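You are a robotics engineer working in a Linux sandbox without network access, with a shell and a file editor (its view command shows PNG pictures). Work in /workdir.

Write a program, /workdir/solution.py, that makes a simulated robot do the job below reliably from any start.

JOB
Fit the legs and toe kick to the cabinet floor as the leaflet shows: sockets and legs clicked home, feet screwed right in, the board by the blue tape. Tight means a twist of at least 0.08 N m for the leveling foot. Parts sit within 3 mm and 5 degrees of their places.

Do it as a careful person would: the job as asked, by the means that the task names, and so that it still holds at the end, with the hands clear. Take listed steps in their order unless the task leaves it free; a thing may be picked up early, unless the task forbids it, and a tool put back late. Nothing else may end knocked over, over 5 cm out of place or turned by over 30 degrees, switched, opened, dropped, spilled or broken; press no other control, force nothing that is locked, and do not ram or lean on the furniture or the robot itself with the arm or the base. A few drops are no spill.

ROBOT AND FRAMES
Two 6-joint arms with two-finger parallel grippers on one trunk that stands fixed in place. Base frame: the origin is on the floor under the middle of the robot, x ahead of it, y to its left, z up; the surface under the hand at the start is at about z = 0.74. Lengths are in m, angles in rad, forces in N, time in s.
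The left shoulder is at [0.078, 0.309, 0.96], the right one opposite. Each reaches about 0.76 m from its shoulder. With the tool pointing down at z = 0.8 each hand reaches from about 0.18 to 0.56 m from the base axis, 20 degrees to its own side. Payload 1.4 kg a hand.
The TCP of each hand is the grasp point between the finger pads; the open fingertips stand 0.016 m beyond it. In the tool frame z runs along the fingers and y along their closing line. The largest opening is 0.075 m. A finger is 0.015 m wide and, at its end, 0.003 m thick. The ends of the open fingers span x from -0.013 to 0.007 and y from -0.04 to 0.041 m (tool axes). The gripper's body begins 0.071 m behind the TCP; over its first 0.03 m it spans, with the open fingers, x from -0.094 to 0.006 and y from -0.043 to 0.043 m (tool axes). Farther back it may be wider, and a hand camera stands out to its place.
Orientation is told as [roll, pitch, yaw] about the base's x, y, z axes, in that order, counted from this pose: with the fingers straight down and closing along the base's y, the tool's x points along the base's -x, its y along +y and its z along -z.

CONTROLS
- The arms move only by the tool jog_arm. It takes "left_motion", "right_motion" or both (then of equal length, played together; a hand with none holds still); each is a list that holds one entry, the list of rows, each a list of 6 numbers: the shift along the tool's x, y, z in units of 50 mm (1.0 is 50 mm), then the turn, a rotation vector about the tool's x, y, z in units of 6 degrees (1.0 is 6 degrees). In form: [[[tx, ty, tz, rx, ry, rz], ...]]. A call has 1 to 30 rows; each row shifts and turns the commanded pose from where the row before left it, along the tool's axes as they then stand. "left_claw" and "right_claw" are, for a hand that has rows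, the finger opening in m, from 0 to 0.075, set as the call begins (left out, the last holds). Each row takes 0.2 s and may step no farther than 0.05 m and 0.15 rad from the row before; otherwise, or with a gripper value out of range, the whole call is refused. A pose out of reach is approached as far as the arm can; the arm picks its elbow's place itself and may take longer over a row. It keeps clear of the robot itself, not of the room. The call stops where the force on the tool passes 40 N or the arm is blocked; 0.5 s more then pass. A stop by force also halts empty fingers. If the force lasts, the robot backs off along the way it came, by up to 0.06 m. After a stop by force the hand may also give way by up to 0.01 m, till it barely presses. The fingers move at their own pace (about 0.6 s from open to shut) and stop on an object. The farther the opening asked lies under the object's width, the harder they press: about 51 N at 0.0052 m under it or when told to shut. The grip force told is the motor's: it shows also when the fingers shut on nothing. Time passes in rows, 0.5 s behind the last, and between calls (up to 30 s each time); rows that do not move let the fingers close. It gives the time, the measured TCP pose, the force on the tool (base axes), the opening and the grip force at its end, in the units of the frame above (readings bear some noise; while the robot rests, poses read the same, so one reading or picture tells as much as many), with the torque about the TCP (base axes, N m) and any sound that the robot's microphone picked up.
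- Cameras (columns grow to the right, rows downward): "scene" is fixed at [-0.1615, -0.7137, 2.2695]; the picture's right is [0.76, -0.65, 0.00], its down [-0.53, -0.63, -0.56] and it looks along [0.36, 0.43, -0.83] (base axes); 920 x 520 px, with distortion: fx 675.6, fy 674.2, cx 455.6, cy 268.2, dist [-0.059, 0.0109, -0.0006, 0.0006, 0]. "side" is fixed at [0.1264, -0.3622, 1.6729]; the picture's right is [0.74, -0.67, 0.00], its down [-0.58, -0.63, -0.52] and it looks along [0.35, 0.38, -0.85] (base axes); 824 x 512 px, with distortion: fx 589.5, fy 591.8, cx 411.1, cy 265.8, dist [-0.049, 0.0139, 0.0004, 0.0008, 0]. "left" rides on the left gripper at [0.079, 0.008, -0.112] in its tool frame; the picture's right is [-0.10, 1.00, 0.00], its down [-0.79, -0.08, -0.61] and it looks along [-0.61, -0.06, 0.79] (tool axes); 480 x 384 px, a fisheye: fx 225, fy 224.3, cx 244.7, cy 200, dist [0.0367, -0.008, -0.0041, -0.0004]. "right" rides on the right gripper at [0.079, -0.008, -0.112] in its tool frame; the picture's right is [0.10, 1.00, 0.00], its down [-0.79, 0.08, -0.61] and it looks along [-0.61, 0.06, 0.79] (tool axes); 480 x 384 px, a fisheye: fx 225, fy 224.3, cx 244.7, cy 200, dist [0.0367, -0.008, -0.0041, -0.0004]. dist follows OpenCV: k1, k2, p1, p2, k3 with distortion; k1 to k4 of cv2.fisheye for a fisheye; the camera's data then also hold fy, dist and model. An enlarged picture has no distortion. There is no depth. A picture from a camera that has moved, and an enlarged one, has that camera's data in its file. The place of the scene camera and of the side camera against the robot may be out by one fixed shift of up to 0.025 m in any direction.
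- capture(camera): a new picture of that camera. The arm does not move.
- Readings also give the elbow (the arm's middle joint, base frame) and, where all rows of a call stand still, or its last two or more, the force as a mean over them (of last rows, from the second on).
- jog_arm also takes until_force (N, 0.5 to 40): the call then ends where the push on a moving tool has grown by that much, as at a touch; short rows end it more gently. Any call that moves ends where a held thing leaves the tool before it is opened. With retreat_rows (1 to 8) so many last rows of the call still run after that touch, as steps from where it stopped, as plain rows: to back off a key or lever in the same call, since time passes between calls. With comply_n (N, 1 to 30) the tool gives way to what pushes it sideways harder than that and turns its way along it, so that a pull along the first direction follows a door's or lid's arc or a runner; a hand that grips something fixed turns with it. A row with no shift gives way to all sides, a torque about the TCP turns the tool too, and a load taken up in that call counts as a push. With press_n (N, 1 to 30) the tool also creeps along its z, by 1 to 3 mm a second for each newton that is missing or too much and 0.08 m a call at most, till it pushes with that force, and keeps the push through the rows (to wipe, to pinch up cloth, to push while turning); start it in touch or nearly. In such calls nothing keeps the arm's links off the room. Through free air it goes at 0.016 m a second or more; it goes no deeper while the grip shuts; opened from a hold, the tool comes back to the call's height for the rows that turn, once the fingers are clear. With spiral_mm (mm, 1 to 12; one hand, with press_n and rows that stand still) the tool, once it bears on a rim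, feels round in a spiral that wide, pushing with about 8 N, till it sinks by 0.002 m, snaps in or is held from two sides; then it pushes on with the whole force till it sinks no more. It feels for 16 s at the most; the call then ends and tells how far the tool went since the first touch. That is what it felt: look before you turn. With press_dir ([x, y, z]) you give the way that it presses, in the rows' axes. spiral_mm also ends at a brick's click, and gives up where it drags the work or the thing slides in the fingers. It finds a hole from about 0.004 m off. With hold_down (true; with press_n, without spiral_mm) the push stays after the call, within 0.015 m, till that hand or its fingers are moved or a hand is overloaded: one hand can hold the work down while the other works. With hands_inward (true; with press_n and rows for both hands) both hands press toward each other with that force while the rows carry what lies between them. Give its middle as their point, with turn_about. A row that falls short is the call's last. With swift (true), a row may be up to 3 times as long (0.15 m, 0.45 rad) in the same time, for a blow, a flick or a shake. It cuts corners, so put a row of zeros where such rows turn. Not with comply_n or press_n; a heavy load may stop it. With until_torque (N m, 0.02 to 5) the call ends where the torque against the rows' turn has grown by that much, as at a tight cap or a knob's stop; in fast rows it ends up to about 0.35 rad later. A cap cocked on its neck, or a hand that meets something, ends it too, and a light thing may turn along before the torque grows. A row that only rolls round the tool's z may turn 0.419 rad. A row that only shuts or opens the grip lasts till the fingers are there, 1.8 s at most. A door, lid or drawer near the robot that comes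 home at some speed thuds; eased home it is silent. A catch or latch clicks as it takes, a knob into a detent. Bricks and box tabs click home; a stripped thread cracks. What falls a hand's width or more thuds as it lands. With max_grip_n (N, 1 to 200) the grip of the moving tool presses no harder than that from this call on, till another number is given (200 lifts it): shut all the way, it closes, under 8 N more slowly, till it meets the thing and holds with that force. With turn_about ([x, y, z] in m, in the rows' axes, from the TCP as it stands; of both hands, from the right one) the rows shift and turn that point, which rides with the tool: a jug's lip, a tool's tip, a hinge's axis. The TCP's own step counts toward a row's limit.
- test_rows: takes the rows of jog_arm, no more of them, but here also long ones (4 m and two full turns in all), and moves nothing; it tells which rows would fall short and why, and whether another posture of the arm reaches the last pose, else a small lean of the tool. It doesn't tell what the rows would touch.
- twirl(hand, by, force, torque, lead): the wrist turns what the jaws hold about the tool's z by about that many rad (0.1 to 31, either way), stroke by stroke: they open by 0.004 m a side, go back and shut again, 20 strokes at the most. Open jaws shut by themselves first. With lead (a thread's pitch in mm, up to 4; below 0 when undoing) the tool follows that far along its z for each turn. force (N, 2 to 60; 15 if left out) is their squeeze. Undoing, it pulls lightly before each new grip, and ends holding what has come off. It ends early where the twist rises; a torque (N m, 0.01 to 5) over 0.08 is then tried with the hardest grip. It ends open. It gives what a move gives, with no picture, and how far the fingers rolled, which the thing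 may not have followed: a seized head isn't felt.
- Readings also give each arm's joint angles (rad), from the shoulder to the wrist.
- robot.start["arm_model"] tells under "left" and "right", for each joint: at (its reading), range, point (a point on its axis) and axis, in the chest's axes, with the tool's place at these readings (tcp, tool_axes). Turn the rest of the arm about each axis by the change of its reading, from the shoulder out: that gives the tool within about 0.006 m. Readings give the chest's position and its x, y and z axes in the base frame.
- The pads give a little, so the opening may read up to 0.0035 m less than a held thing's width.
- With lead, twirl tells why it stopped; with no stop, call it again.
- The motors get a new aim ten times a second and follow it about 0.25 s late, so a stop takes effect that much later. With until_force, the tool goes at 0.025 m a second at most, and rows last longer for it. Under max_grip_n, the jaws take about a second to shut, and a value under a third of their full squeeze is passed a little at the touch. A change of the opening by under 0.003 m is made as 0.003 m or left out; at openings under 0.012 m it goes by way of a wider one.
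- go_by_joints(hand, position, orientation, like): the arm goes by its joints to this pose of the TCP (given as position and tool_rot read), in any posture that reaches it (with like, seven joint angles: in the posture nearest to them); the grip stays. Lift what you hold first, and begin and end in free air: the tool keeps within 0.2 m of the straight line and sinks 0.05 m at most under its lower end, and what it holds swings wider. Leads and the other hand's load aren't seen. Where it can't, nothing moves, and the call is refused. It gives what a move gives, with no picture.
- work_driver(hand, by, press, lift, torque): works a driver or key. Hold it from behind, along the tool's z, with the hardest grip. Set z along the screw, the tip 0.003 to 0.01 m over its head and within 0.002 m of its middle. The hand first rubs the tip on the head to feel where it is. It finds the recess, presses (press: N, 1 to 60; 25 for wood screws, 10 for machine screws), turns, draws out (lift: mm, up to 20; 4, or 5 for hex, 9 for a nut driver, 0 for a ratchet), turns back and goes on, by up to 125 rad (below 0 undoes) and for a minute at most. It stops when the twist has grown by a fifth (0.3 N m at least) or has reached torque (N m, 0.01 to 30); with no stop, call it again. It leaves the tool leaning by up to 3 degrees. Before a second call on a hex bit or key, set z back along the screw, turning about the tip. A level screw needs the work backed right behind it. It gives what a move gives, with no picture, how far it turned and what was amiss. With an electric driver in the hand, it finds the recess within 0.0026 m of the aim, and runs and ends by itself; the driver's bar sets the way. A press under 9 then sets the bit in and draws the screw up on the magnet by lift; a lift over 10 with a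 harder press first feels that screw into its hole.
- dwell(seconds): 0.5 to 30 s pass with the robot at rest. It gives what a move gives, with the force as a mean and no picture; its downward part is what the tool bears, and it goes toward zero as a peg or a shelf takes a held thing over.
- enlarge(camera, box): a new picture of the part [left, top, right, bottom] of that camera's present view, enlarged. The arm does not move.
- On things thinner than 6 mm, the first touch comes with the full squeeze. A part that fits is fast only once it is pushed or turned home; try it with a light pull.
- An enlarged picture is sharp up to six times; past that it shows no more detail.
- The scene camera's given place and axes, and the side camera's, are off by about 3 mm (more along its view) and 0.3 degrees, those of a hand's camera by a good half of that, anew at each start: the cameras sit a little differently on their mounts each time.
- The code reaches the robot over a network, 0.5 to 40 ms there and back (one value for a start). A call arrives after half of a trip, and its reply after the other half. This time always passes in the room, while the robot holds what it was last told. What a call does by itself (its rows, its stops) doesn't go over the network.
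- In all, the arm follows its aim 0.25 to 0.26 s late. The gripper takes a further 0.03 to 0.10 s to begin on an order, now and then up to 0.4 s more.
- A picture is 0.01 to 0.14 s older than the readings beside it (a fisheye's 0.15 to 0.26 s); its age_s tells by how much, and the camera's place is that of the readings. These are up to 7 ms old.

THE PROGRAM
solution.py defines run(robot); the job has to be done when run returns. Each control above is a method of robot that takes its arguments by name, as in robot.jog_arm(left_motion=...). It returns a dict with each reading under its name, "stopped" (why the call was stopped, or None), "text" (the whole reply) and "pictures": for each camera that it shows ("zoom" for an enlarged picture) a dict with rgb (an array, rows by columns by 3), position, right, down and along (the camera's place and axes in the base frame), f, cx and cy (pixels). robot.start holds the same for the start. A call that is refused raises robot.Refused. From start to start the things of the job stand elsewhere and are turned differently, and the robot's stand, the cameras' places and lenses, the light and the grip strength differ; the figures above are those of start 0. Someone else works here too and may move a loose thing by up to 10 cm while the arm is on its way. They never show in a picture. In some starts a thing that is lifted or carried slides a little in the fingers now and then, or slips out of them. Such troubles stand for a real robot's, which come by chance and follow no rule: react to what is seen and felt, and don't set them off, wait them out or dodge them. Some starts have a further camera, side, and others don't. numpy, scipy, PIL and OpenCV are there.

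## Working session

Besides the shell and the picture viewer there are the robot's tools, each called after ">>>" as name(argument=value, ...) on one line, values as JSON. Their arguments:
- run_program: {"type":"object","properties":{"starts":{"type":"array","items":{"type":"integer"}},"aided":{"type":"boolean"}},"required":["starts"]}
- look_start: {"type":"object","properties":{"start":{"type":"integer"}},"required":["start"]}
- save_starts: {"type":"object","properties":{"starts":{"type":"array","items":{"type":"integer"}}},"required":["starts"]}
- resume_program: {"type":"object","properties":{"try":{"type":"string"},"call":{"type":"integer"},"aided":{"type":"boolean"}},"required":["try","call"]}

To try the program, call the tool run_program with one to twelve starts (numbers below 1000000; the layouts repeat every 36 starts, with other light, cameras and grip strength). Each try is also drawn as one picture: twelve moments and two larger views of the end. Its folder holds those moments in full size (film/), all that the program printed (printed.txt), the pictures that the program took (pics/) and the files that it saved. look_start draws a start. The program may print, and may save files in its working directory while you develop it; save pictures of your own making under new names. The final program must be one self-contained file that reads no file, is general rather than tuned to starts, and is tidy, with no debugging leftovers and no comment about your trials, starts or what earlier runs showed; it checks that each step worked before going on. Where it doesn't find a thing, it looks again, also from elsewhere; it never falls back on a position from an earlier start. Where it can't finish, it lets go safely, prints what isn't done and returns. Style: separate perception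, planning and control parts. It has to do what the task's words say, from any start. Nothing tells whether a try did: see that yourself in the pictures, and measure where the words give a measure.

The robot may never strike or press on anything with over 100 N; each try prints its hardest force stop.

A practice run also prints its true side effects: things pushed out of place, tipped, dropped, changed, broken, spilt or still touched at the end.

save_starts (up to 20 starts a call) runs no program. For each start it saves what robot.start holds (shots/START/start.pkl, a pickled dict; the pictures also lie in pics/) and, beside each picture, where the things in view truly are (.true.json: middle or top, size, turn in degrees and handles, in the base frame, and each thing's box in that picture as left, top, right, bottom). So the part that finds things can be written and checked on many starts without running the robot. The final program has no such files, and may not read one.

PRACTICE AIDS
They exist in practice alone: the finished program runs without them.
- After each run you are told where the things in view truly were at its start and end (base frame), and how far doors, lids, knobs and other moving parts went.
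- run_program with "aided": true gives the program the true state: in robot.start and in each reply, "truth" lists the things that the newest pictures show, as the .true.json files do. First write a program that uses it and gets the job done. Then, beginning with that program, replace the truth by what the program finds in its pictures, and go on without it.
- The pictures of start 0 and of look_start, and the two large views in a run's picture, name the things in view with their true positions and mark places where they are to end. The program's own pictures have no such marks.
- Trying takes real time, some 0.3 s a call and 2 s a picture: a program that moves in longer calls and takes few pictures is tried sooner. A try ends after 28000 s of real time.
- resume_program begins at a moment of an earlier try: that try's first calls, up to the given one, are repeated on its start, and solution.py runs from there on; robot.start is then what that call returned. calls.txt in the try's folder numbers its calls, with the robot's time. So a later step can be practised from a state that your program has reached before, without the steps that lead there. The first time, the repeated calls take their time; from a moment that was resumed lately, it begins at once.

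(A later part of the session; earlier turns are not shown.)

```bash
cd /workdir; cat src/a_base.py
```

```text
"""Fit four sockets, two clips, four legs, four feet and the toe kick board to a cabinet floor.

The file has five parts: geometry and models, perception, planning, control, and the job itself.
Lengths are in metres and angles in radians; a pose is a 4 x 4 matrix in the base frame.
"""
import itertools
from contextlib import contextmanager
from dataclasses import dataclass

import cv2
import numpy as np
from scipy.ndimage import gaussian_filter1d
from scipy.optimize import least_squares
from scipy.spatial.transform import Rotation

# ======================================================================================
# Geometry and models
# ======================================================================================

MM = 0.001
DEG = np.pi / 180
UP = np.array([0.0, 0.0, 1.0])
TABLE_Z = 0.74
PANEL_Z = 0.758


class Setback(Exception):
    """A step did not work out; it may be tried again."""


def unit(vectors):
    return vectors / (np.linalg.norm(vectors, axis=-1, keepdims=True) + 1e-12)


def wrap(angle):
    return (angle + np.pi) % (2 * np.pi) - np.pi


def shift(x=0.0, y=0.0, z=0.0):
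    """Translation, or a stack of them."""
    offset = np.stack(np.broadcast_arrays(x, y, z), -1)
    poses = np.tile(np.eye(4), offset.shape[:-1] + (1, 1))
    poses[..., :3, 3] = offset
    return poses


def turn(axis, angle):
    """Rotation about the axis 'x', 'y' or 'z', or a stack of them."""
    i, j = {"x": (1, 2), "y": (2, 0), "z": (0, 1)}[axis]
    poses = np.tile(np.eye(4), np.shape(angle) + (1, 1))
    poses[..., i, i] = poses[..., j, j] = np.cos(angle)
    poses[..., j, i] = np.sin(angle)
    poses[..., i, j] = -np.sin(angle)
    return poses


FINGERS_DOWN = turn("y", np.pi)
inverse = np.linalg.inv


def apply(pose, points):
    return points @ np.swapaxes(pose[..., :3, :3], -1, -2) + (pose[:3, 3] if pose.ndim == 2 else pose[..., None, :3, 3])


def place_of(pose):
    return pose[..., :3, 3]


def yaw_of(pose):
    return np.arctan2(pose[1, 0], pose[0, 0])


def rotation_vector(matrix):
    return Rotation.from_matrix(matrix[..., :3, :3]).as_rotvec()


def moved(pose, twist, pivot=None):
    """The pose turned by twist[3:] about the pivot (its own origin if none) and shifted by twist[:3]."""
    pivot = place_of(pose) if pivot is None else pivot
    motion = np.eye(4)
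    motion[:3, :3] = Rotation.from_rotvec(twist[3:]).as_matrix()
    motion[:3, 3] = pivot + twist[:3] - motion[:3, :3] @ pivot
    return motion @ pose


def twist_between(start, end):
    """The twist for which moved(start, twist) is end."""
    return np.concatenate([place_of(end) - place_of(start), rotation_vector(end @ inverse(start))], -1)


def between(start, end, length, angle):
    """Evenly spaced poses after the start and up to the end, no farther apart than the length and the angle."""
    twist = twist_between(start, end)
    count = 1 + int(max(np.linalg.norm(twist[:3]) / length, np.linalg.norm(twist[3:]) / angle))
    return [moved(start, twist * (k + 1) / count) for k in range(count)]


def turn_between(start, end):
    """The shortest rotation vector that takes one direction to another."""
    axis = np.cross(start, end)
    return unit(axis) * np.arctan2(np.linalg.norm(axis), start @ end)


def lean_of(pose, other=np.eye(4)):
    """The angle between the z axes of two poses."""
    return np.arccos(np.clip(pose[:3, 2] @ other[:3, 2], -1, 1))


def level(pose, height):
    """The upright pose with the same place and heading, at the given height."""
    return shift(pose[0, 3], pose[1, 3], height) @ turn("z", yaw_of(pose))


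class Solid:
    """A box, or the upright cylinder that fits into it; given in millimetres."""

    def __init__(self, x, y, z, round_=False):
        low, high = np.array([x, y, z], float).T * MM
        self.middle, self.half, self.round = (low + high) / 2, (high - low) / 2, round_

    def distance(self, points):
        """Signed distance of points from the surface."""
        over = np.abs(points - self.middle)
        if self.round:
            over = [np.hypot(over[..., 0], over[..., 1]) - self.half[0], over[..., 2] - self.half[2]]
        else:
            over = [over[..., i] - self.half[i] for i in range(3)]
        return np.sqrt(sum(np.maximum(o, 0) ** 2 for o in over)) + np.minimum(np.maximum.reduce(over), 0)

    def entry(self, eye, rays, shrink):
        """Multiple of each ray at which it enters the solid; infinite where it misses."""
        eye, half = eye - self.middle, self.half - shrink
        rays = np.where(np.abs(rays) < 1e-9, 1e-9, rays)
        near, far = (-np.sign(rays) * half - eye) / rays, (np.sign(rays) * half - eye) / rays
        if self.round:
            square, along = (rays[:, :2] ** 2).sum(1), rays[:, :2] @ eye[:2]
            root = along ** 2 - square * (eye[:2] @ eye[:2] - half[0] ** 2)
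            reach = np.sign(root) * np.sqrt(np.abs(root))
            near[:, 0], far[:, 0] = (-along - reach) / square, (-along + reach) / square
        near, far = near.max(1), far.min(1)
        return np.where((near < far) & (far > 0), near, np.inf)

    def corners(self):
        if self.round:
            ring = circle(self.half[0] / MM, 0, 24)[:, :3]
            return np.vstack([ring - self.half * UP, ring + self.half * UP]) + self.middle
        return self.middle + self.half * np.array(list(itertools.product((-1, 1), repeat=3)))

    def edges(self, spacing):
        """Points along the sharp edges, each with its tangent."""
        if self.round:
            radius = self.half[0] / MM
            return np.vstack([circle(radius, (self.middle[2] + side * self.half[2]) / MM, int(6.3 * radius / spacing))
                              for side in (-1, 1)])
        return np.vstack([line(a / MM, b / MM, spacing) for a, b in itertools.combinations(self.corners(), 2)
                          if np.count_nonzero(a - b) == 1 and np.linalg.norm(a - b) > 8 * MM])


def cylinder(radius, bottom, top):
    return Solid((-radius, radius), (-radius, radius), (bottom, top), round_=True)


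def circle(radius, height, count, middle=(0, 0)):
    """Rows of point and tangent, anticlockwise round a level circle given in millimetres."""
    angle = (np.arange(count) + 0.5) * 2 * np.pi / count
    cos, sin = np.cos(angle), np.sin(angle)
    points = np.c_[middle[0] + radius * cos, middle[1] + radius * sin, np.full(count, height)]
    return np.c_[points * MM, -sin, cos, np.zeros(count)]


def line(start, end, spacing):
    """Rows of point and tangent along a straight edge given in millimetres."""
    start, span = np.array(start, float), np.subtract(end, start)
    count = max(2, int(np.linalg.norm(span) / spacing))
    points = start + (np.arange(count)[:, None] + 0.5) / count * span
    return np.c_[points * MM, np.tile(unit(span), (count, 1))]


def rectangle(x, y, spacing):
    corners = [(x[0], y[0], 0), (x[1], y[0], 0), (x[1], y[1], 0), (x[0], y[1], 0)]
    return np.vstack([line(corners[i - 1], corners[i], spacing) for i in range(4)])


def reverse(edges):
    return edges * [1, 1, 1, -1, -1, -1]


class Shape:
    """A kind of thing: its solids, the edges that a camera sees on it and how it may come to rest.

    tint weighs the logarithms of red, green and blue so that the thing stands out from what is
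    round it. A flat shape is seen by its marks alone, which have the thing on their left.
    """

    def __init__(self, name, solids, tint=(0, 0, 0), marks=(), spacing=3.0, flat=False, tilts=(0,)):
        self.name, self.solids, self.flat = name, solids, flat
        self.tint, self.tilts, self.spacing = np.array(tint, np.float32), np.array(tilts) * DEG, spacing
        self.edges = np.vstack(list(marks) + ([] if flat else [solid.edges(spacing) for solid in solids]))
        self.corners = np.vstack([solid.corners() for solid in solids])
        self.middle = (self.corners.min(0) + self.corners.max(0)) / 2
        self.radius = np.linalg.norm(self.corners - self.middle, axis=1).max()
        self.round = all(solid.round for solid in solids)
        if solids[0].round:
            self.middle = self.middle * UP

    def distance(self, points):
        return np.minimum.reduce([solid.distance(points) for solid in self.solids])

    def entry(self, eye, rays, shrink=0.0):
        return np.minimum.reduce([solid.entry(eye, rays, shrink) for solid in self.solids])

    def resting(self, spot, support, tilt=0.0, yaw=0.0):
        """The pose in which it rests on a level support, with its middle over the spot."""
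        pose = turn("z", yaw) @ turn("y", tilt)
        return shift(*(spot[:2] - apply(pose, self.middle)[:2]), support - apply(pose, self.corners)[:, 2].min()) @ pose


# Holes in the panel's frame: x along its length, y toward the blue tape, z up from its top face.
HOLES = {"left tape-side": (-155, 78), "right tape-side": (155, 78), "left plain": (-155, -78), "right plain": (155, -78)}
CLIP_HOLES = [name for name, (_, y) in HOLES.items() if y > 0]
DARK = (-0.4, -0.4, -0.4)

PANEL = Shape("cabinet floor", [Solid((-205, 205), (-135, 135), (-18, 0))], (0.6, 0, 1.4), flat=True, marks=[
    rectangle((-205, 205), (-135, 135), 5), reverse(rectangle((-100, 100), (75, 97), 5)),
    *[reverse(circle(7.2, 0, 14, hole)) for hole in HOLES.values()]])
SOCKET = Shape("socket", [cylinder(21, 18, 42.8), cylinder(27, 13.8, 18), cylinder(7, 0.7, 13.8)], DARK,
               [circle(16.4, 42.4, 30)], tilts=(0, 32, 103, 180))
LEG = Shape("leg", [cylinder(16, 0.8, 79.2)], DARK, [circle(11.3, 79.2, 24)], tilts=(0, 90))  # its upper end is the open one
LEG_FLIPPED = shift(0, 0, 80 * MM) @ turn("x", np.pi)
FOOT = Shape("foot", [cylinder(25.3, 25, 37.8), cylinder(10.9, 0.8, 25)], (-3, -1.5, 3), [circle(15.7, 38, 30)],
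             tilts=(0, 60, 180))
CLIP = Shape("clip", [cylinder(25.5, 0, 18)] + [Solid((-12, 12), y, (0, top)) for y, top in [
    ((27.2, 48.5), 4), ((27.2, 31.2), 24), ((44.5, 48.5), 24), ((27.2, 28), 30.2), ((47.7, 48.5), 30.2)]],
    (4, -4, 0), [circle(21.5, 18, 40)], tilts=(0, 180))
CLIP_RING, CLIP_CHANNEL = Shape("ring", CLIP.solids[:1], CLIP.tint), Shape("channel", CLIP.solids[1:], CLIP.tint)
BOARD = Shape("board", [Solid((-205, 205), (-6, 6), (0, 88))], (1, -2.6, 0), spacing=6)
LEAFLET = Shape("leaflet", [Solid((-215, 215), (-25, 305), (-110, 6))], (0.6, 0, 1.4), [rectangle((-210, 210), (0, 297), 6)], 6, flat=True)
LEAFLET_LEAN = shift(0, 0, 18 * MM) @ turn("x", 61 * DEG)
RACK = Shape("rack", [Solid((-19, 19), (-175, 175), (0, 15))], spacing=99)
ROBOT_BEAM = Shape("robot", [Solid((-100, 155), (-420, 420), (770, 865)), Solid((-100, 40), (-60, 60), (770, 1600))], spacing=999)

# Height of each part's origin over the panel when it is home, and how deep it goes into what takes it.
HOME_HEIGHT = {SOCKET: -13 * MM, CLIP: 5 * MM, LEG: 5 * MM, FOOT: 61 * MM, BOARD: 9 * MM}
DEPTH = {SOCKET: 13 * MM, CLIP: 25 * MM, LEG: 25 * MM, FOOT: 24 * MM, BOARD: 27 * MM}
PLACES = {SOCKET: list(HOLES), CLIP: CLIP_HOLES, LEG: list(HOLES), FOOT: list(HOLES), BOARD: [None]}  # in the leaflet's order
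RECEIVER = {CLIP: SOCKET, LEG: SOCKET, FOOT: LEG}
TIPS = {BOARD: np.array([(-0.155, 0, 0), (0.155, 0, 0)])}  # the points that go in first, where that is not the origin
RACK_SPAN = 536 * MM  # between the two strips in which sockets and feet are laid out
CHANNEL = 37.8 * MM  # from the middle of a clip's ring to the middle of its channel
CLIP_LEAD = 3 * DEG  # a clip is set this far anticlockwise of its home, since tightening the foot takes it along
THREAD_LENGTH, THREAD_PITCH = 9 * MM, 3 * MM
FOOT_WIDTH, FOOT_GRIP = 50.5 * MM, 31.5 * MM  # of the rim by which a foot is turned, and its height on the foot


@dataclass(eq=False)
class Thing:
    shape: Shape
    pose: np.ndarray
    ends_known: bool = True  # false for a leg that may lie the other way round

    @property
    def middle(self):
        return apply(self.pose, self.shape.middle)


class World:
    """What the robot believes to be where."""

    def __init__(self):
        self.panel = None
        self.loose = []
        self.fitted = {}  # (shape, hole) -> Thing; the board has no hole
        self.last_seen = None  # where a part that has gone astray was last seen
        self.turned = dict.fromkeys(HOLES, 0.0)  # how far each foot has been turned
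        self.tight = set()  # the holes whose feet are tight
        self.fixtures = [Thing(ROBOT_BEAM, np.eye(4))]
        self.ground = TABLE_Z + 0.09  # the hands stay over this height until the table has been looked over

    def things(self, without=()):
        every = self.fixtures + self.loose + list(self.fitted.values()) + ([self.panel] if self.panel else [])
        return [thing for thing in every if thing not in without]

    @contextmanager
    def hands_over(self, height):
        """Keep the hands that far over the table, on which things may stand unknown."""
        ground, self.ground = self.ground, max(self.ground, TABLE_Z + height)
        try:
            yield
        finally:
            self.ground = ground

    def lose(self, thing):
        """Strike a thing off, to be looked for again."""
        self.loose = [other for other in self.loose if other is not thing]
        self.last_seen = thing.middle

    def at_hand(self, shape):
        return [thing for thing in self.loose if thing.shape is shape]

    def missing(self, shape):
        """How many parts of a shape are not accounted for."""
        return len(PLACES[shape]) - sum(thing.shape is shape for thing in self.things())

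    def home(self, shape, hole):
        """The pose in which a part is to end."""
        x, y = np.array(HOLES[hole]) * MM if hole else (0.0, HOLES[CLIP_HOLES[0]][1] * MM + CHANNEL)
        return self.panel.pose @ shift(x, y, HOME_HEIGHT[shape])

    def move_panel(self, pose):
        for thing in self.fitted.values():
            thing.pose = pose @ inverse(self.panel.pose) @ thing.pose
        self.panel.pose = pose

    def support(self, spot):
        """Height of the surface under a spot."""
        local = apply(inverse(level(self.panel.pose, PANEL_Z)), np.r_[spot[:2], PANEL_Z])
        return PANEL_Z if PANEL.distance(local) < 1e-6 else TABLE_Z


# The hand in its tool frame, in millimetres: a finger's outline as x, z and thickness, and the body.
FINGER = np.array([(-6, 16, 3), (7, 16, 3), (7, -10, 8), (-28, -10, 8), (-50, -35, 19), (7, -50, 26), (-70, -47, 26),
                   (-95, -55, 26), (-95, -72, 26), (7, -72, 26)]) * MM
HAND_BODY = Solid((-95, 9), (-50, 50), (-125, -66))
FINGER_BALLS = np.array([(-4.5, 14.5, 1.5), (5.5, 14.5, 1.5), (4.5, 5, 2.5), (-12, 5, 2.5), (3.5, -7, 3.5), (-21, -7, 3.5),
                         (1, -20, 6), (-14, -20, 6), (-29, -20, 6), (-3, -36, 10), (-21, -36, 10), (-38, -36, 10),
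                         (-5, -55, 12), (-27, -55, 12), (-50, -55, 12), (-70, -58, 11), (-87, -62, 8)]) * MM
BODY_BALLS = np.array([(x, y, -78, 14) for x in (-6, -31, -56, -81) for y in (-31, 0, 31)] + [
    (-44, 0, -110, 34), (-44, 0, -140, 34), (-44, 0, -170, 42), (-84, 0, -101, 16), (10, 0, -126, 12), (35, 0, -126, 12),
    (60, 0, -126, 12), (88, 4, -123, 16), (88, -4, -123, 16)]) * MM
HAND = Shape("hand", [HAND_BODY, Solid((-40, 9), (-18, 18), (-66, 16)), Solid((-85, 105), (-30, 30), (-170, -100))], spacing=99)
LINK = Shape("link", [Solid((-42, 42), (-42, 42), (-42, 42))], spacing=99)
WIDEST = 0.075


def hand_balls(opening):
    """Rows of x, y, z and radius that fill out the hand."""
    x, z, radius = FINGER_BALLS.T
    return np.vstack([np.c_[x, side * (opening / 2 + radius), z, radius] for side in (-1, 1)] + [BODY_BALLS])


class Linkage:
    """An arm's geometry, and how its true joints and camera differ from those that are read."""

    SHOULDER_Z, SHOULDER_OUT, UPPER, LOWER, BEND, WRIST = 0.96, 0.02, 0.264, 0.25224, 0.24017, 0.0741
    TOOL = np.array([0.0439, 0.0, 0.1663])
    LOW = np.array([-2.583, -1.536, BEND + 0.12, -1.536, 0.035, -2.059])
    HIGH = np.array([3.019, 2.059, 3.054, 1.536, 3.107, 2.059])
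    # Expected size of the errors: joint zeros, sag of two joints, the base's place, the camera's mount.
    ERROR_SIZE = np.r_[np.array([1, 1, 1, 3.5, 3.5, 3.5, 0.6, 0.6]) * DEG, [3 * MM] * 3, [1.7 * MM] * 3, [0.17 * DEG] * 3]

    def __init__(self, side):
        self.sense = {"left": -1, "right": 1}[side]
        self.base = np.array([0.06, -0.3 * self.sense, self.SHOULDER_Z])
        self.errors = np.zeros(len(self.ERROR_SIZE))

    def joint_places(self, joints):
        """Elbow, wrist, and the joint that carries the hand."""
        yaw, upper, elbow, wrist = np.moveaxis(joints, -1, 0)[:4]
        slope = np.stack([upper, upper + elbow - self.BEND, upper + elbow + wrist], -1)
        lengths = np.array([self.UPPER, self.LOWER, self.WRIST])
        out, up = self.SHOULDER_OUT + np.cumsum(lengths * np.sin(slope), -1), np.cumsum(lengths * np.cos(slope), -1)
        yaw = self.sense * yaw[..., None]
        return self.base + np.stack([out * np.cos(yaw), out * np.sin(yaw), up], -1)

    def forward(self, joints):
        yaw, upper, elbow, wrist, swing, roll = np.moveaxis(joints, -1, 0)
        pose = (turn("z", self.sense * yaw) @ turn("y", upper + elbow + wrist - np.pi)
                @ turn("x", self.sense * (np.pi / 2 - swing)) @ turn("z", -self.sense * roll) @ FINGERS_DOWN)
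        pose[..., :3, 3] = self.joint_places(joints)[..., 2, :] + pose[..., :3, :3] @ self.TOOL
        return pose

    def backward(self, pose):
        """Joint angles for a tool pose; past its reach the elbow's angle goes below its range."""
        centre = place_of(pose) - pose[..., :3, :3] @ self.TOOL - self.base
        yaw = np.arctan2(centre[..., 1], centre[..., 0])
        local = turn("z", -yaw) @ pose @ FINGERS_DOWN
        slope = np.arctan2(local[..., 0, 2], local[..., 2, 2]) + np.pi
        out = np.hypot(centre[..., 0], centre[..., 1]) - self.SHOULDER_OUT - self.WRIST * np.sin(slope)
        up = centre[..., 2] - self.WRIST * np.cos(slope)
        cosine = (out ** 2 + up ** 2 - self.UPPER ** 2 - self.LOWER ** 2) / (2 * self.UPPER * self.LOWER)
        bend = np.arccos(np.clip(cosine, -1, 1)) - np.maximum(cosine - 1, 0)
        upper = np.arctan2(out, up) - np.arctan2(self.LOWER * np.sin(bend), self.UPPER + self.LOWER * np.cos(bend))
        swing = np.pi / 2 + self.sense * np.arcsin(np.clip(local[..., 1, 2], -1, 1))
        roll = -self.sense * np.arctan2(local[..., 1, 0], local[..., 1, 1])
        return np.stack([self.sense * yaw, upper, bend + self.BEND, slope - upper - bend - self.BEND, swing, roll], -1)

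    def jacobian(self, joints):
        """Columns of the tool's twist for a unit turn of each joint."""
        return twist_between(self.forward(joints), self.forward(joints + 1e-5 * np.eye(6))).T / 1e-5

    def torques(self, joints, push, point):
        """The joints' torques with which the hand pushes so at a point of its tool frame."""
        places = place_of(self.true_pose(joints + 1e-5 * np.eye(7, 6)) @ shift(*point))
        return (places[:6] - places[6]) @ push / 1e-5

    def joint_error(self, joints):
        error = np.zeros(joints.shape) + self.errors[:6]
        forearm = np.sin(joints[..., 1] + joints[..., 2] - self.BEND)
        error[..., 1] += self.errors[6] * (np.sin(joints[..., 1]) + 0.6 * forearm)
        error[..., 2] += self.errors[7] * forearm
        return error

    def true_pose(self, joints):
        """Where the tool is when the joints read so."""
        return shift(*self.errors[8:11]) @ self.forward(joints + self.joint_error(joints))

    def read_joints(self, pose):
        """What the joints read when the tool is truly there."""
        joints = self.backward(shift(*-self.errors[8:11]) @ pose)
        return joints - self.joint_error(joints)

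    def camera_pose(self, joints, mount):
        return self.true_pose(joints) @ moved(mount, self.errors[11:])

    def slack(self, joints):
        """How far the nearest joint is from the end of its range."""
        return np.minimum(joints - self.LOW, self.HIGH - joints).min(-1)
```

```bash
cd /workdir; cat src/d_act.py
```

```text
# ======================================================================================
# Control
# ======================================================================================

# Radians by which each joint gives under a newton metre: in its motor, and in its link, where no reading shows it.
MOTOR_GIVE = 1 / np.array([400, 350, 350, 13, 13, 13])
LINK_GIVE = np.array([1, 1, 1, 0, 0, 0]) / 1000


class Arm:
    """Moves one arm and reads its senses. aim is the pose that its motors were last told."""

    def __init__(self, robot, side):
        self.robot, self.side, self.linkage = robot, side, Linkage(side)
        self.load, self.clicks = None, 0
        self.note(robot.start)
        self.aim, self.lag, self.bend = self.read_pose, np.zeros(6), np.zeros(6)
        picture = robot.capture(camera=side)["pictures"][side]
        self.mount = inverse(self.read_pose) @ picture_pose(picture)
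        self.lens = View(picture, self.linkage, self.mount, self.width)

    def call(self, control, **arguments):
        try:
            return getattr(self.robot, control)(**arguments)
        except self.robot.Refused as refusal:
            raise Setback(f"the robot refused a call ({refusal})") from refusal

    def note(self, reply):
        def reading(name):
            return reply.get(f"{self.side}_{name}")

        self.read_pose = shift(*reading("position"))
        self.read_pose[:3, :3] = Rotation.from_euler("xyz", reading("tool_rot")).as_matrix() @ FINGERS_DOWN[:3, :3]
        self.force, self.torque = np.array(reading("mean force") or reading("force")), np.array(reading("wrist_torque"))
        self.width, self.joints = reading("width"), self.linkage.backward(self.read_pose)
        self.clicks += str(reply.get("heard")).count("snap") - str(reply.get("heard")).count("pop")

    @property
    def pose(self):
        return self.linkage.true_pose(self.joints - self.bend)

    def play(self, poses, claw=None, rest=2, **options):
        """Send the motors' aim through these poses, a row each. Returns why it stopped early, if it did."""
        corners = [self.aim, *poses]
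        poses = [pose for start, end in zip(corners, corners[1:]) for pose in between(start, end, 45 * MM, 0.145)] or [self.aim]
        poses += poses[-1:] * rest
        if claw is not None:
            options[f"{self.side}_claw"] = float(np.clip(claw, 0, WIDEST))
        for first in range(0, len(poses), 30):
            chunk = np.array(poses[first:first + 30])
            steps = inverse(np.concatenate([self.aim[None], chunk[:-1]])) @ chunk
            rows = np.c_[place_of(steps) / (50 * MM), rotation_vector(steps) / (6 * DEG)].round(6)
            reply = self.call("jog_arm", **{f"{self.side}_motion": [rows.tolist()]}, **options)
            self.note(reply)
            self.aim = self.read_pose if reply["stopped"] else chunk[-1]
            if reply["stopped"]:
                return reply["stopped"]
        return None

    def glide(self, aim, step=12 * MM, **options):
        """Take the motors' aim straight to a new one."""
        return self.play(between(self.aim, aim, step, 5 * step), **options)

    def reading_at(self, pose):
        return self.linkage.forward(self.linkage.read_joints(pose))

    def steer(self, pose, step=12 * MM, dip=0.0, **options):
        """Move by as much as the tool is off the pose, whatever lies between the motors' aim and their reading.

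        With a dip the tool comes down from at least that far above, so that the joints' friction has the same sense each time.
        """
        aim = moved(self.aim, twist_between(self.read_pose, self.reading_at(pose)))
        if not dip:
            return self.glide(aim, step, **options)
        above = shift(0, 0, max(dip, self.aim[2, 3] - aim[2, 3] - 3 * MM)) @ aim
        return self.play(between(self.aim, above, step, 5 * step) + between(above, aim, step, 5 * step), **options)

    def tare(self):
        """Take note of the motors' lag while the tool touches nothing."""
        self.lag = twist_between(self.read_pose, self.aim)

    def bear(self, poses, pushes, point, lags, **options):
        """Lead the hand through poses while it pushes with a point of its tool frame: the aim leads by as much as the joints give."""
        aims = []
        for pose, push, lag in zip(poses, pushes, lags):
            joints = self.linkage.read_joints(pose)
            torques = self.linkage.torques(joints, push, point)
            self.bend = LINK_GIVE * torques
            aims.append(moved(self.linkage.forward(joints + MOTOR_GIVE * torques + self.bend), lag))
        return self.play(between(self.aim, aims[0], (3 + np.linalg.norm(pushes[0]) / 5) * MM, 4 * DEG) + aims[1:], **options)

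    def relax(self):
        """Take the push off whatever the hand bears on."""
        for _ in range(2):
            aim, self.bend = moved(self.linkage.forward(self.joints - self.bend), self.lag), np.zeros(6)
            self.glide(aim, step=8 * MM, rest=0)

    def grip(self, force=200):
        self.play([], claw=0.0, rest=4, max_grip_n=force)

    def holds(self, width):
        return -4.5 * MM < self.width - width < 3 * MM

    def body(self):
        """The arm as things that may stand in the other camera's way."""
        links = link_balls(self.linkage, self.joints)[0]
        return [Thing(HAND, self.pose)] + [Thing(LINK, shift(*centre)) for centre in links]

    def travel(self, way, gaps, claw=None):
        """Follow a row of joint angles, slowly where the gaps are small."""
        if np.linalg.norm(place_of(self.aim) - place_of(self.read_pose)) > 6 * MM:
            self.aim = self.read_pose
        poses = self.linkage.forward(way)
        twists = twist_between(poses[:-1], poses[1:])
        lengths = np.maximum(np.linalg.norm(twists[:, :3], axis=1), 0.25 * np.linalg.norm(twists[:, 3:], axis=1))
        rows = np.r_[0, np.cumsum(lengths / np.clip(0.8 * np.minimum(gaps[:-1], gaps[1:]), 8 * MM, 30 * MM))]
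        marks = np.linspace(0, rows[-1], 2 + int(rows[-1]))[1:]
        poses = self.linkage.forward(np.stack([np.interp(marks, rows, angles) for angles in way.T], -1))
        stopped = self.play(poses, claw)
        if stopped or np.linalg.norm(place_of(poses[-1]) - place_of(self.read_pose)) > 15 * MM:
            raise Setback(f"the {self.side} arm did not get through ({stopped})")

    def view(self, point=None, radius=0.0):
        """The whole picture of the hand's camera, or an enlarged one round a point."""
        if point is None:
            return View(self.call("capture", camera=self.side)["pictures"][self.side], self.linkage, self.mount, self.width)
        local = apply(inverse(self.linkage.camera_pose(self.joints, self.mount)), point)
        half = np.clip(radius * self.lens.focal[0] / np.linalg.norm(local), 30, 150)
        middle = np.clip(self.lens.pixels_of(local), half, self.lens.size - half)
        box = [int(round(side)) for side in (*(middle - half), *(middle + half))]
        return View(self.call("enlarge", camera=self.side, box=box)["pictures"]["zoom"], self.linkage, self.mount, self.width)


class Plunge:
    """A hand's straight way down from where it is. It pushes with a point that is given in its tool frame."""

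    def __init__(self, arm, point, down=-UP):
        arm.tare()
        self.arm, self.point, self.down, self.start = arm, point, down, arm.pose

    @property
    def depth(self):
        return (apply(self.arm.pose, self.point) - apply(self.start, self.point)) @ self.down

    def go(self, depth, force=0.0, asides=np.zeros((1, 3)), **options):
        """Go to a depth and push on from there; shifts to the side come with the push that it takes to slide."""
        poses = shift(*(depth * self.down + asides).T) @ self.start
        return self.arm.bear(poses, force * (self.down + asides / (6 * MM)), self.point, [self.arm.lag] * len(poses), **options)

    def press(self, force):
        """Raise the push step by step, to that force or until something clicks."""
        clicks = self.arm.clicks
        for push in np.minimum(np.arange(5, force + 10, 5), force):
            if self.arm.clicks > clicks or self.go(self.depth, push):
                return

    def wiggle(self, force, radius):
        """Circle under a push, so that a part that bears on a rim or is wedged finds its way in."""
        share = np.linspace(0, 1, 22)[:, None]
        asides = radius * np.sin(np.pi * share) ** 0.7 * np.c_[np.cos(5 * np.pi * share), np.sin(5 * np.pi * share), 0 * share]
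        self.go(self.depth, force, asides)
        self.go(self.depth, force)


class Crank:
    """A hand's clockwise swing round the axis of a foot's home, which is true to its camera's view at a few angles."""

    def __init__(self, arm, home, grasp, sweep, height):
        arm.tare()
        self.arm, self.home, self.grasp, self.sweep = arm, home, grasp, sweep
        self.point = apply(inverse(grasp), FOOT_GRIP * UP)
        self.angle, self.height, self.push, self.twists = 0.0, height, 0.0, [0.05]
        self.marks = np.linspace(0, sweep, 2 + int(sweep / (45 * DEG)))
        self.lags = np.tile(arm.lag, (len(self.marks), 1))

    def tool(self, home, angle, height):
        return home @ shift(0, 0, height) @ turn("z", -angle) @ self.grasp

    def swing(self, angle, height=None, **options):
        """Swing to an angle, and to the grasp on a foot that stands that high over its home."""
        count, height = 2 + int(abs(angle - self.angle) / (8 * DEG)), self.height if height is None else height
        angles, heights = np.linspace((self.angle, self.height), (angle, height), count).T
        lags = np.stack([np.interp(angles, self.marks, column) for column in self.lags.T], -1)
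        self.angle, self.height = angle, height
        if self.arm.bear(self.tool(self.home, angles, heights), [-self.push * UP] * count, self.point, lags, **options):
            raise Setback("the hand was stopped while it turned a foot")

    def miss(self, home):
        """The twist by which the hand is off its place round a home that its camera shows there."""
        return twist_between(self.arm.read_pose, self.arm.reading_at(self.tool(home, self.angle, self.height)))

    def rehearse(self, see_home):
        """Swing with open fingers, and learn at each mark how the aim must differ from the plan."""
        for gain, index in itertools.product((1.0, 0.5), np.roll(range(len(self.marks)), -1)):
            self.swing(self.marks[index])
            self.lags[slice(index, None) if index and gain == 1 else index] += gain * self.miss(see_home())

    def stroke(self, steps, push):
        """Grip the foot, turn it by each of the steps under a push, let go and swing back. Notes the twist after each step."""
        first = self.angle
        self.arm.grip(12 + 1.5 * push)
        if not self.arm.holds(FOOT_WIDTH):
            raise Setback("the fingers missed the foot")
        self.push = push
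        for step in steps:
            self.swing(self.angle + step, max(self.height - step * THREAD_PITCH / (2 * np.pi), 0), rest=0)
            self.twists.append(self.arm.torque[2])
        self.push = 0.0
        self.swing(self.angle - MOTOR_GIVE[5] * max(self.twists[-1] - 0.08, 0), rest=0)
        self.swing(self.angle, claw=opening_for(FOOT_WIDTH), rest=2)
        self.swing(first)

    @property
    def added_twist(self):
        """By how much the twist has lately stood over that of the free run."""
        return np.mean(self.twists[-2:]) - np.percentile(self.twists, 30)
```

```bash
cd /workdir; cat src/e_job.py
```

```text
class Scout:
    """Moves the arms through free air and keeps the world model true with their cameras."""

    # Spots to look at, in the panel's frame, and the kinds of part that are laid out there.
    PART_SPOTS = [((-0.33, -0.04), (SOCKET, LEG)), ((-0.33, 0.18), (SOCKET, LEG)), ((0.35, -0.04), (FOOT, CLIP)), ((0.35, 0.18), (FOOT, CLIP))]
    # Looks that show an arm's errors: place along the panel, distance, and bearing, slant and roll in degrees.
    TRIAL_LOOKS = [(0.05, 0.42, 0, 30, 0), (0.1, 0.33, 35, 25, -35), (0.1, 0.33, -35, 25, 35), (0.12, 0.3, 0, 55, 0),
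                   (0.1, 0.3, 20, 10, 70), (0.1, 0.3, -20, 10, -70), (0.14, 0.26, 0, 15, 0), (0.24, 0.3, 0, 35, 0)]

    def __init__(self, world, arms, planner):
        self.world, self.arms, self.planner = world, arms, planner

    def park(self, arm):
        if np.abs(arm.joints - PARKED).max() > 0.1:
            arm.travel(*self.planner.route(arm, PARKED, arm.width))

    def go(self, arm, joints, claw=None, alone=True):
        """Bring an arm to these joint angles; the other one first gets out of the way."""
        if self.world.panel:
            self.world.move_panel(level(self.world.panel.pose, PANEL_Z))
        for other in self.arms:
            if alone and other is not arm and not other.load:
                self.park(other)
        arm.travel(*self.planner.route(arm, joints, max(arm.width, claw or 0)), claw)

    def look_at(self, point, distance, arms=None, alone=True, **wishes):
        """Bring the best placed free hand's camera to bear on a point; returns the arm and its view, or None twice."""
        choices = [(*self.planner.viewpoint(arm, point, distance, alone=alone, **wishes), arm) for arm in arms or self.arms if not arm.load]
        _, joints, arm = min(choices, key=lambda choice: choice[0])
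        if joints is None:
            return None, None
        self.go(arm, joints, WIDEST, alone)
        return arm, arm.view()

    def post_watcher(self, arm, point, distance, slant, hiders=()):
        """Have the other hand's camera look along the panel at a point where this arm works; returns that other arm."""
        watcher = next(other for other in self.arms if other is not arm)
        outward = point - watcher.linkage.base
        along = self.world.panel.pose[:3, 0] * np.sign(self.world.panel.pose[:3, 0] @ (arm.linkage.base - watcher.linkage.base))
        hiders = [*hiders, *arm.body()] + [thing for thing in self.world.things() if thing.shape in (BOARD, LEAFLET, FOOT)]
        bearing = np.clip(wrap(np.arctan2(along[1], along[0]) - np.arctan2(outward[1], outward[0])), -60 * DEG, 60 * DEG)
        if not self.look_at(point, distance, [watcher], False, bearing=bearing, slant=slant, hiders=hiders)[1]:
            raise Setback(f"the {watcher.side} hand finds no place from which to watch")
        return watcher

    def on_panel(self, x, y, z=0.0):
        return apply(self.world.panel.pose, np.array([x, y, z]))

    # ---------------------------------------------------------------- the panel

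    def find_panel(self):
        """Look over the table until the panel shows; returns the view and the sighting."""
        for slant, spot, arm in itertools.product((25, 40), [(0.42, 0.15), (0.42, -0.05), (0.42, 0.35)], self.arms):
            view = None if arm.load else self.look_at(np.r_[spot, PANEL_Z], 0.5, [arm], slant=slant * DEG)[1]
            if view:
                sightings = [locate(view, PANEL, guess, camera_doubt(view, place_of(guess), 15, 3) + doubt(8, 1.5))
                             for guess in guess_panel(view)]
                best = max(sightings, key=lambda sighting: sighting.match * sighting.in_view)
                if best.good(0.6 if self.world.fitted else 0.7, 0.45):
                    return view, best
        raise Setback("the cabinet floor is not to be seen")

    def learn_arms(self):
        """Find the panel, and learn from looks at it where each hand truly is."""
        looks = [self.find_panel()]
        panel = self.world.panel = Thing(PANEL, calibrate(looks[0][1].pose, looks))
        self.guard_leaflet(panel.pose @ shift(0, 0.16, 0))
        for arm in sorted(self.arms, key=lambda arm: arm.linkage is not looks[0][0].linkage):
            side = np.sign(apply(inverse(panel.pose), arm.linkage.base)[0])
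            for along, distance, *angles in self.TRIAL_LOOKS:
                wishes = dict(zip(("bearing", "slant", "roll"), np.array(angles) * DEG))
                view = self.look_at(self.on_panel(side * along, 0), distance, [arm], **wishes)[1]
                if view:
                    known = sum(seen.linkage is arm.linkage for seen, _ in looks)
                    unsure = camera_doubt(view, place_of(panel.pose), *((18, 4), (12, 2.5), (7, 1.5))[min(known, 2)])
                    sighting = locate(view, PANEL, panel.pose, unsure)
                    if sighting.good(0.7, 0.3):
                        looks.append((view, sighting))
                        panel.pose = calibrate(panel.pose, looks)
            if sum(view.linkage is arm.linkage for view, _ in looks) < 3:
                raise Setback(f"the {arm.side} hand has too poor a view of the cabinet floor")

    def check_panel(self):
        """Look whether the panel has been moved, with the hands kept high."""
        with self.world.hands_over(0.12):
            arm, view = self.look_at(place_of(self.world.panel.pose), 0.42)
            if not view or not self.match_panel(arm, view):
                self.world.move_panel(self.find_panel()[1].pose)

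    def in_the_way(self, arm, without=()):
        """The things that may hide something from an arm's camera."""
        for other in self.arms:
            if other.load:
                other.load.thing.pose = other.pose @ other.load.seat
        things = self.world.things() + [other.load.thing for other in self.arms if other.load]
        things += [part for other in self.arms if other is not arm for part in other.body()]
        return [thing for thing in things if thing not in without and thing.shape not in (PANEL, RACK, LEAFLET)]

    def match_panel(self, arm, view):
        """Set the panel, with all that is fitted to it, where this view shows it; returns the sighting, or None."""
        guess, others = self.world.panel.pose, self.in_the_way(arm)
        for slide in (3, 14):
            unsure = camera_doubt(view, place_of(guess), 4, 0.8) + doubt((slide, slide, 0.1), (0.1, 0.1, slide / 4))
            sighting = locate(view, PANEL, guess, unsure, others)
            if sighting.good(0.62, 0.08):
                self.world.move_panel(sighting.pose)
                return sighting
        return None

    def sight_panel(self, arm, view):
        sighting = self.match_panel(arm, view)
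        if not sighting:
            raise Setback("the cabinet floor is not where it was")
        return sighting

    # ---------------------------------------------------------------- the board and the leaflet

    def guard_leaflet(self, board_pose):
        """Keep the hands out of all the room behind the board in which the leaflet may stand."""
        self.world.fixtures = [thing for thing in self.world.fixtures if thing.shape is not LEAFLET] + [
            Thing(LEAFLET, level(board_pose, TABLE_Z) @ shift(x, 0.045, 0) @ LEAFLET_LEAN) for x in (-0.1, 0.1)]

    def find_board(self):
        """Look for the board behind the panel."""
        self.world.loose = [thing for thing in self.world.loose if thing.shape is not BOARD]
        for distance, slant in ((0.42, 35), (0.5, 50), (0.35, 20)):
            arm, view = self.look_at(self.on_panel(0, 0.2), distance, slant=slant * DEG)
            if view:
                frame, others = level(self.world.panel.pose, TABLE_Z), self.in_the_way(arm)
                for x, y in itertools.product((0, -0.08, 0.08), (0.2, 0.16, 0.25, 0.3)):
                    guess = frame @ shift(x, y, 0)
                    unsure = camera_doubt(view, place_of(guess), 3, 0.6) + doubt((25, 18, 0.5), (0.5, 0.2, 5), frame)
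                    sighting = locate(view, BOARD, guess, unsure, others)
                    if sighting.good(0.62, 0.35):
                        self.world.loose.append(Thing(BOARD, sighting.pose))
                        return self.world.loose[-1]
        raise Setback("the board is not to be seen")

    def find_leaflet(self, board):
        frame = level(board.pose, TABLE_Z)
        self.guard_leaflet(frame)
        view = self.look_at(apply(frame, np.array([0, 0.14, 0.15])), 0.55, slant=65 * DEG)[1]
        if view:
            unsure = doubt((18, 15, 2), (1.5, 0.4, 4), frame)
            best = max((locate(view, LEAFLET, frame @ shift(x, 0.06, 0) @ LEAFLET_LEAN, unsure, [board]) for x in np.arange(-0.1, 0.11, 0.04)),
                       key=lambda sighting: sighting.match * sighting.in_view ** 0.3)
            if best.good(0.55, 0.25):
                self.world.fixtures = [thing for thing in self.world.fixtures if thing.shape is not LEAFLET] + [Thing(LEAFLET, best.pose)]

    # ---------------------------------------------------------------- the small parts

    def survey(self):
        """Find everything that is laid out on the table."""
        self.find_leaflet(self.find_board())
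        for spot, shapes in self.PART_SPOTS:
            self.look_over(self.on_panel(*spot), shapes)
        rack = find_rack(self.world.panel, self.world.at_hand(SOCKET))
        if rack is not None:
            self.world.fixtures += [Thing(RACK, rack), Thing(RACK, rack @ shift(RACK_SPAN, 0, 0))]
        self.find_missing()
        self.world.ground = TABLE_Z

    def missing(self):
        held = [arm.load.thing.shape for arm in self.arms if arm.load]
        return [shape for shape in (SOCKET, LEG, FOOT, CLIP) if self.world.missing(shape) > held.count(shape)]

    def find_missing(self, rounds=2):
        """Look for parts that are not accounted for: where one was last seen, then everywhere, and again from other sides."""
        near, self.world.last_seen = self.world.last_seen, None
        spots = [self.on_panel(x, y) for (x, y), _ in self.PART_SPOTS] + [self.on_panel(x, y) for x in (-0.12, 0.12) for y in (-0.04, 0.18)]
        if near is not None:
            spots = [np.r_[near[:2], PANEL_Z]] + sorted(spots, key=lambda spot: np.linalg.norm(spot - near))
        with self.world.hands_over(0.08):
            for attempt, spot in itertools.product(range(rounds), spots):
                if self.missing():
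                    self.look_over(spot, self.missing(), bearing=self.planner.random.uniform(-0.8, 0.8) * (attempt > 0),
                                   slant=(22 + 15 * (attempt % 2)) * DEG)

    def look_into(self, shape, hole):
        """See whether a part that was lost over its place stands in it."""
        home, near = self.world.home(shape, hole), self.world.last_seen
        if not self.world.missing(shape) or near is not None and np.linalg.norm((near - place_of(home))[:2]) > 60 * MM:
            return
        arm, view = self.look_at(apply(home, shape.middle), 0.3, slant=45 * DEG)
        if view:
            self.sight_panel(arm, view)
            guess, others = self.world.home(shape, hole) @ shift(0, 0, 6 * MM), self.in_the_way(arm)
            zoom = arm.view(apply(guess, shape.middle), shape.radius + 30 * MM)
            sighting = locate(zoom, shape, guess, doubt((1.5, 1.5, 5), (3, 3, 12)), others)
            if sighting.good(0.7, 0.25) and has_colour(zoom, shape, sighting.pose, others):
                self.world.loose.append(Thing(shape, sighting.pose))

    def look_over(self, spot, shapes, **wishes):
        """Enlarge each blot of the right colour round a spot, and note the parts that are found."""
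        arm, view = self.look_at(spot, 0.36, **wishes)
        for group in ((SOCKET, LEG), (FOOT,), (CLIP,)) if view else ():
            tried = []
            while len(tried) < 12 and set(group) & set(shapes) & set(self.missing()):
                others = self.in_the_way(arm)
                known = others + [thing for thing in self.world.fixtures if thing.shape is LEAFLET]
                seeds = [seed for seed in blobs(view, group[0], spot, 0.25, known)
                         if self.on_table(seed) and all(np.linalg.norm(seed - old) > 18 * MM for old in tried)]
                if not seeds:
                    break
                tried.append(seeds[0])
                support = self.world.support(seeds[0])
                seed = view.on_plane(view.project(seeds[0]), support + 22 * MM)
                zoom = arm.view(seed, 0.085)
                thing = identify(zoom, group, seed, support, others)
                if thing and thing.shape in self.missing() and all(np.linalg.norm(thing.middle - other.middle) > 25 * MM for other in others):
                    self.world.loose.append(thing)
                    if not thing.ends_known:
                        tell_ends(zoom, thing, others)

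    def on_table(self, point):
        x, y, _ = apply(inverse(self.world.panel.pose), point)
        return -0.56 < x < 0.62 and -0.26 < y < 0.44

    def sight(self, arm, thing, millimetres=4.0):
        """Measure a loose thing anew. If it is gone, strike it off and look for it."""
        others = self.in_the_way(arm, [thing])
        view = arm.view() if thing.shape is BOARD else arm.view(thing.middle, thing.shape.radius + 25 * MM)
        unsure = camera_doubt(view, thing.middle, millimetres, 0.6) + doubt((millimetres, millimetres, 0.5), (0.8, 0.8, millimetres))
        sighting = locate(view, thing.shape, thing.pose, unsure, others)
        if not sighting.good(0.5, 0.1):
            self.world.lose(thing)
            raise Setback(f"a {thing.shape.name} is not where it was")
        thing.pose = sighting.pose
        if not thing.ends_known:
            tell_ends(view, thing, others)

    def learn_ends(self, leg):
        """Look along a leg until it shows which of its ends is open."""
        axis = leg.pose[:3, 2]
        for aside, slant in itertools.product((0, 25, -25), (50, 35, 65)):
            if not leg.ends_known:
                arm = min(self.arms, key=lambda arm: np.linalg.norm(leg.middle - arm.linkage.base))
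                bearing = wrap(2 * (np.arctan2(axis[1], axis[0]) - np.arctan2(*(leg.middle - arm.linkage.base)[1::-1]))) / 2
                if self.look_at(leg.middle, 0.26, [arm], bearing=bearing + aside * DEG, slant=slant * DEG)[1]:
                    self.sight(arm, leg)

    # ---------------------------------------------------------------- the work in hand

    def sight_load(self, arm, view=None, fresh=False):
        """Measure how the held part sits between the fingers; returns whether the view shows it.

        Unless it is freshly taken, it keeps its seat as long as no other one fits the picture clearly better.
        """
        load = arm.load
        others, guess = self.in_the_way(arm, [load.thing]), arm.pose @ load.seat
        view = view or (arm.view() if load.thing.shape is BOARD else arm.view(load.thing.middle, load.thing.shape.radius + 15 * MM))

        def unsure(slide):
            return (doubt((2.5 * slide, min(1.5, 3 * slide), 2.5 * slide), np.array([1, 4, 1]) * slide, arm.pose)
                    + doubt(0.1, (0.1, 0.1, 4 * slide), guess))

        best = refine(view, load.thing.shape, guess, guess, unsure(0.6 if fresh else 0.12), others)
        for slide in (1, 3.5):
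            if best.match + best.detail < 1.65 or fresh and slide == 1:
                other = locate(view, load.thing.shape, guess, unsure(slide), others)
                if other.match + other.detail > max(best.match + best.detail + (0.04 if fresh and slide == 1 else 0.25), 1.25):
                    best = other
        if best.good(0.55, 0.08):
            load.seat, load.thing.pose = inverse(arm.pose) @ best.pose, best.pose
        return best.good(0.55, 0.08)

    def sight_fitted(self, arm, view, thing, lean=1.0, rise=0.3, spin=0.1):
        """Measure a fitted part, which may lean about its hole, stand high or be turned by so many degrees and millimetres."""
        unsure = pivot_doubt((thing.middle - place_of(self.world.panel.pose)) * UP, (1, 1, rise), (lean, lean, spin)) + doubt(0.5, 0.05)
        sighting = locate(view, thing.shape, thing.pose, unsure, self.in_the_way(arm, [thing]))
        if sighting.good(0.5, 0.05):
            thing.pose = sighting.pose
        return sighting.good(0.5, 0.05)

    def gauge(self, arm, hole, lean):
        """Measure the held part and what is to take it, which may lean by so many degrees; returns the part's home."""
        shape = arm.load.thing.shape
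        panel = self.sight_panel(arm, arm.view())
        home = self.world.home(shape, hole)
        top, bottom = apply(arm.load.thing.pose, 2 * shape.middle[2] * UP), apply(home, (DEPTH[shape] - 20 * MM) * UP)
        zoom = arm.view((top + bottom) / 2, np.linalg.norm(top - bottom) / 2 + 35 * MM)
        self.sight_load(arm, zoom)
        if shape is SOCKET:
            closer = refine(zoom, PANEL, panel.pose, panel.pose, 4 * panel.covariance, self.in_the_way(arm))
            if closer.good(0.6, 0):
                self.world.move_panel(closer.pose)
            return self.world.home(shape, hole)
        receiver = self.world.fitted[RECEIVER[shape], hole]
        receiver.pose = self.world.home(receiver.shape, hole)
        self.sight_fitted(arm, zoom, receiver, lean)
        home = home @ turn("z", CLIP_LEAD)
        return spun_like(receiver.pose @ shift(0, 0, HOME_HEIGHT[shape] - HOME_HEIGHT[receiver.shape]), home)

    def height_of_fitted(self, arm, shape, hole, rise=3.0):
        """Measure a part in its place; returns how far it stands over its home, or None if it is not seen there."""
        thing = self.world.fitted[shape, hole]
        self.sight_panel(arm, arm.view())
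        before = thing.pose
        if not self.sight_fitted(arm, arm.view(thing.middle, shape.radius + 25 * MM), thing, 1.2, rise, 3.0):
            return None
        if shape.round:
            thing.pose = spun_like(thing.pose, before)
        return apply(inverse(self.world.home(shape, hole)), thing.middle)[2] - shape.middle[2]

    def clip_turn(self, watcher, hole):
        """The clockwise angle that takes a fitted clip to its home; None if its channel is hidden."""
        self.sight_panel(watcher, watcher.view())
        clip, home = self.world.fitted[CLIP, hole], self.world.home(CLIP, hole)
        zoom = watcher.view(apply(home, CLIP.middle), 75 * MM)
        pose = find_channel(zoom, home, self.in_the_way(watcher, [clip]))
        if pose is None:
            return None
        clip.pose = pose
        self.sight_fitted(watcher, zoom, clip, lean=0.3, spin=4)
        return yaw_of(inverse(home) @ clip.pose)

    def gauge_board(self, arm, watcher):
        """Measure the held board with the other hand's camera and then with the holding hand's own."""
        load = arm.load
        self.sight_panel(arm, arm.view())
        local = inverse(self.world.panel.pose) @ arm.pose @ load.seat
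        unsure, seen = doubt((8, 4, 5), (2, 2.5, 1), self.world.panel.pose), False
        for eye in (watcher, arm):
            view = eye.view(self.on_panel(0, 0.06, 0.03), 0.27) if eye is watcher else eye.view()
            self.sight_panel(eye, view)
            load.seat = inverse(arm.pose) @ self.world.panel.pose @ local
            sighting = locate(view, BOARD, self.world.panel.pose @ local, unsure, self.in_the_way(eye, [load.thing]))
            if sighting.good(0.5, 0.05):
                local, unsure, seen = inverse(self.world.panel.pose) @ sighting.pose, 4 * sighting.covariance + doubt(0.4, 0.1), True
        load.thing.pose = self.world.panel.pose @ local
        load.seat = inverse(arm.pose) @ load.thing.pose
        if not seen:
            raise Setback("the board in the hand can't be made out")
        return self.world.home(BOARD, None)
```

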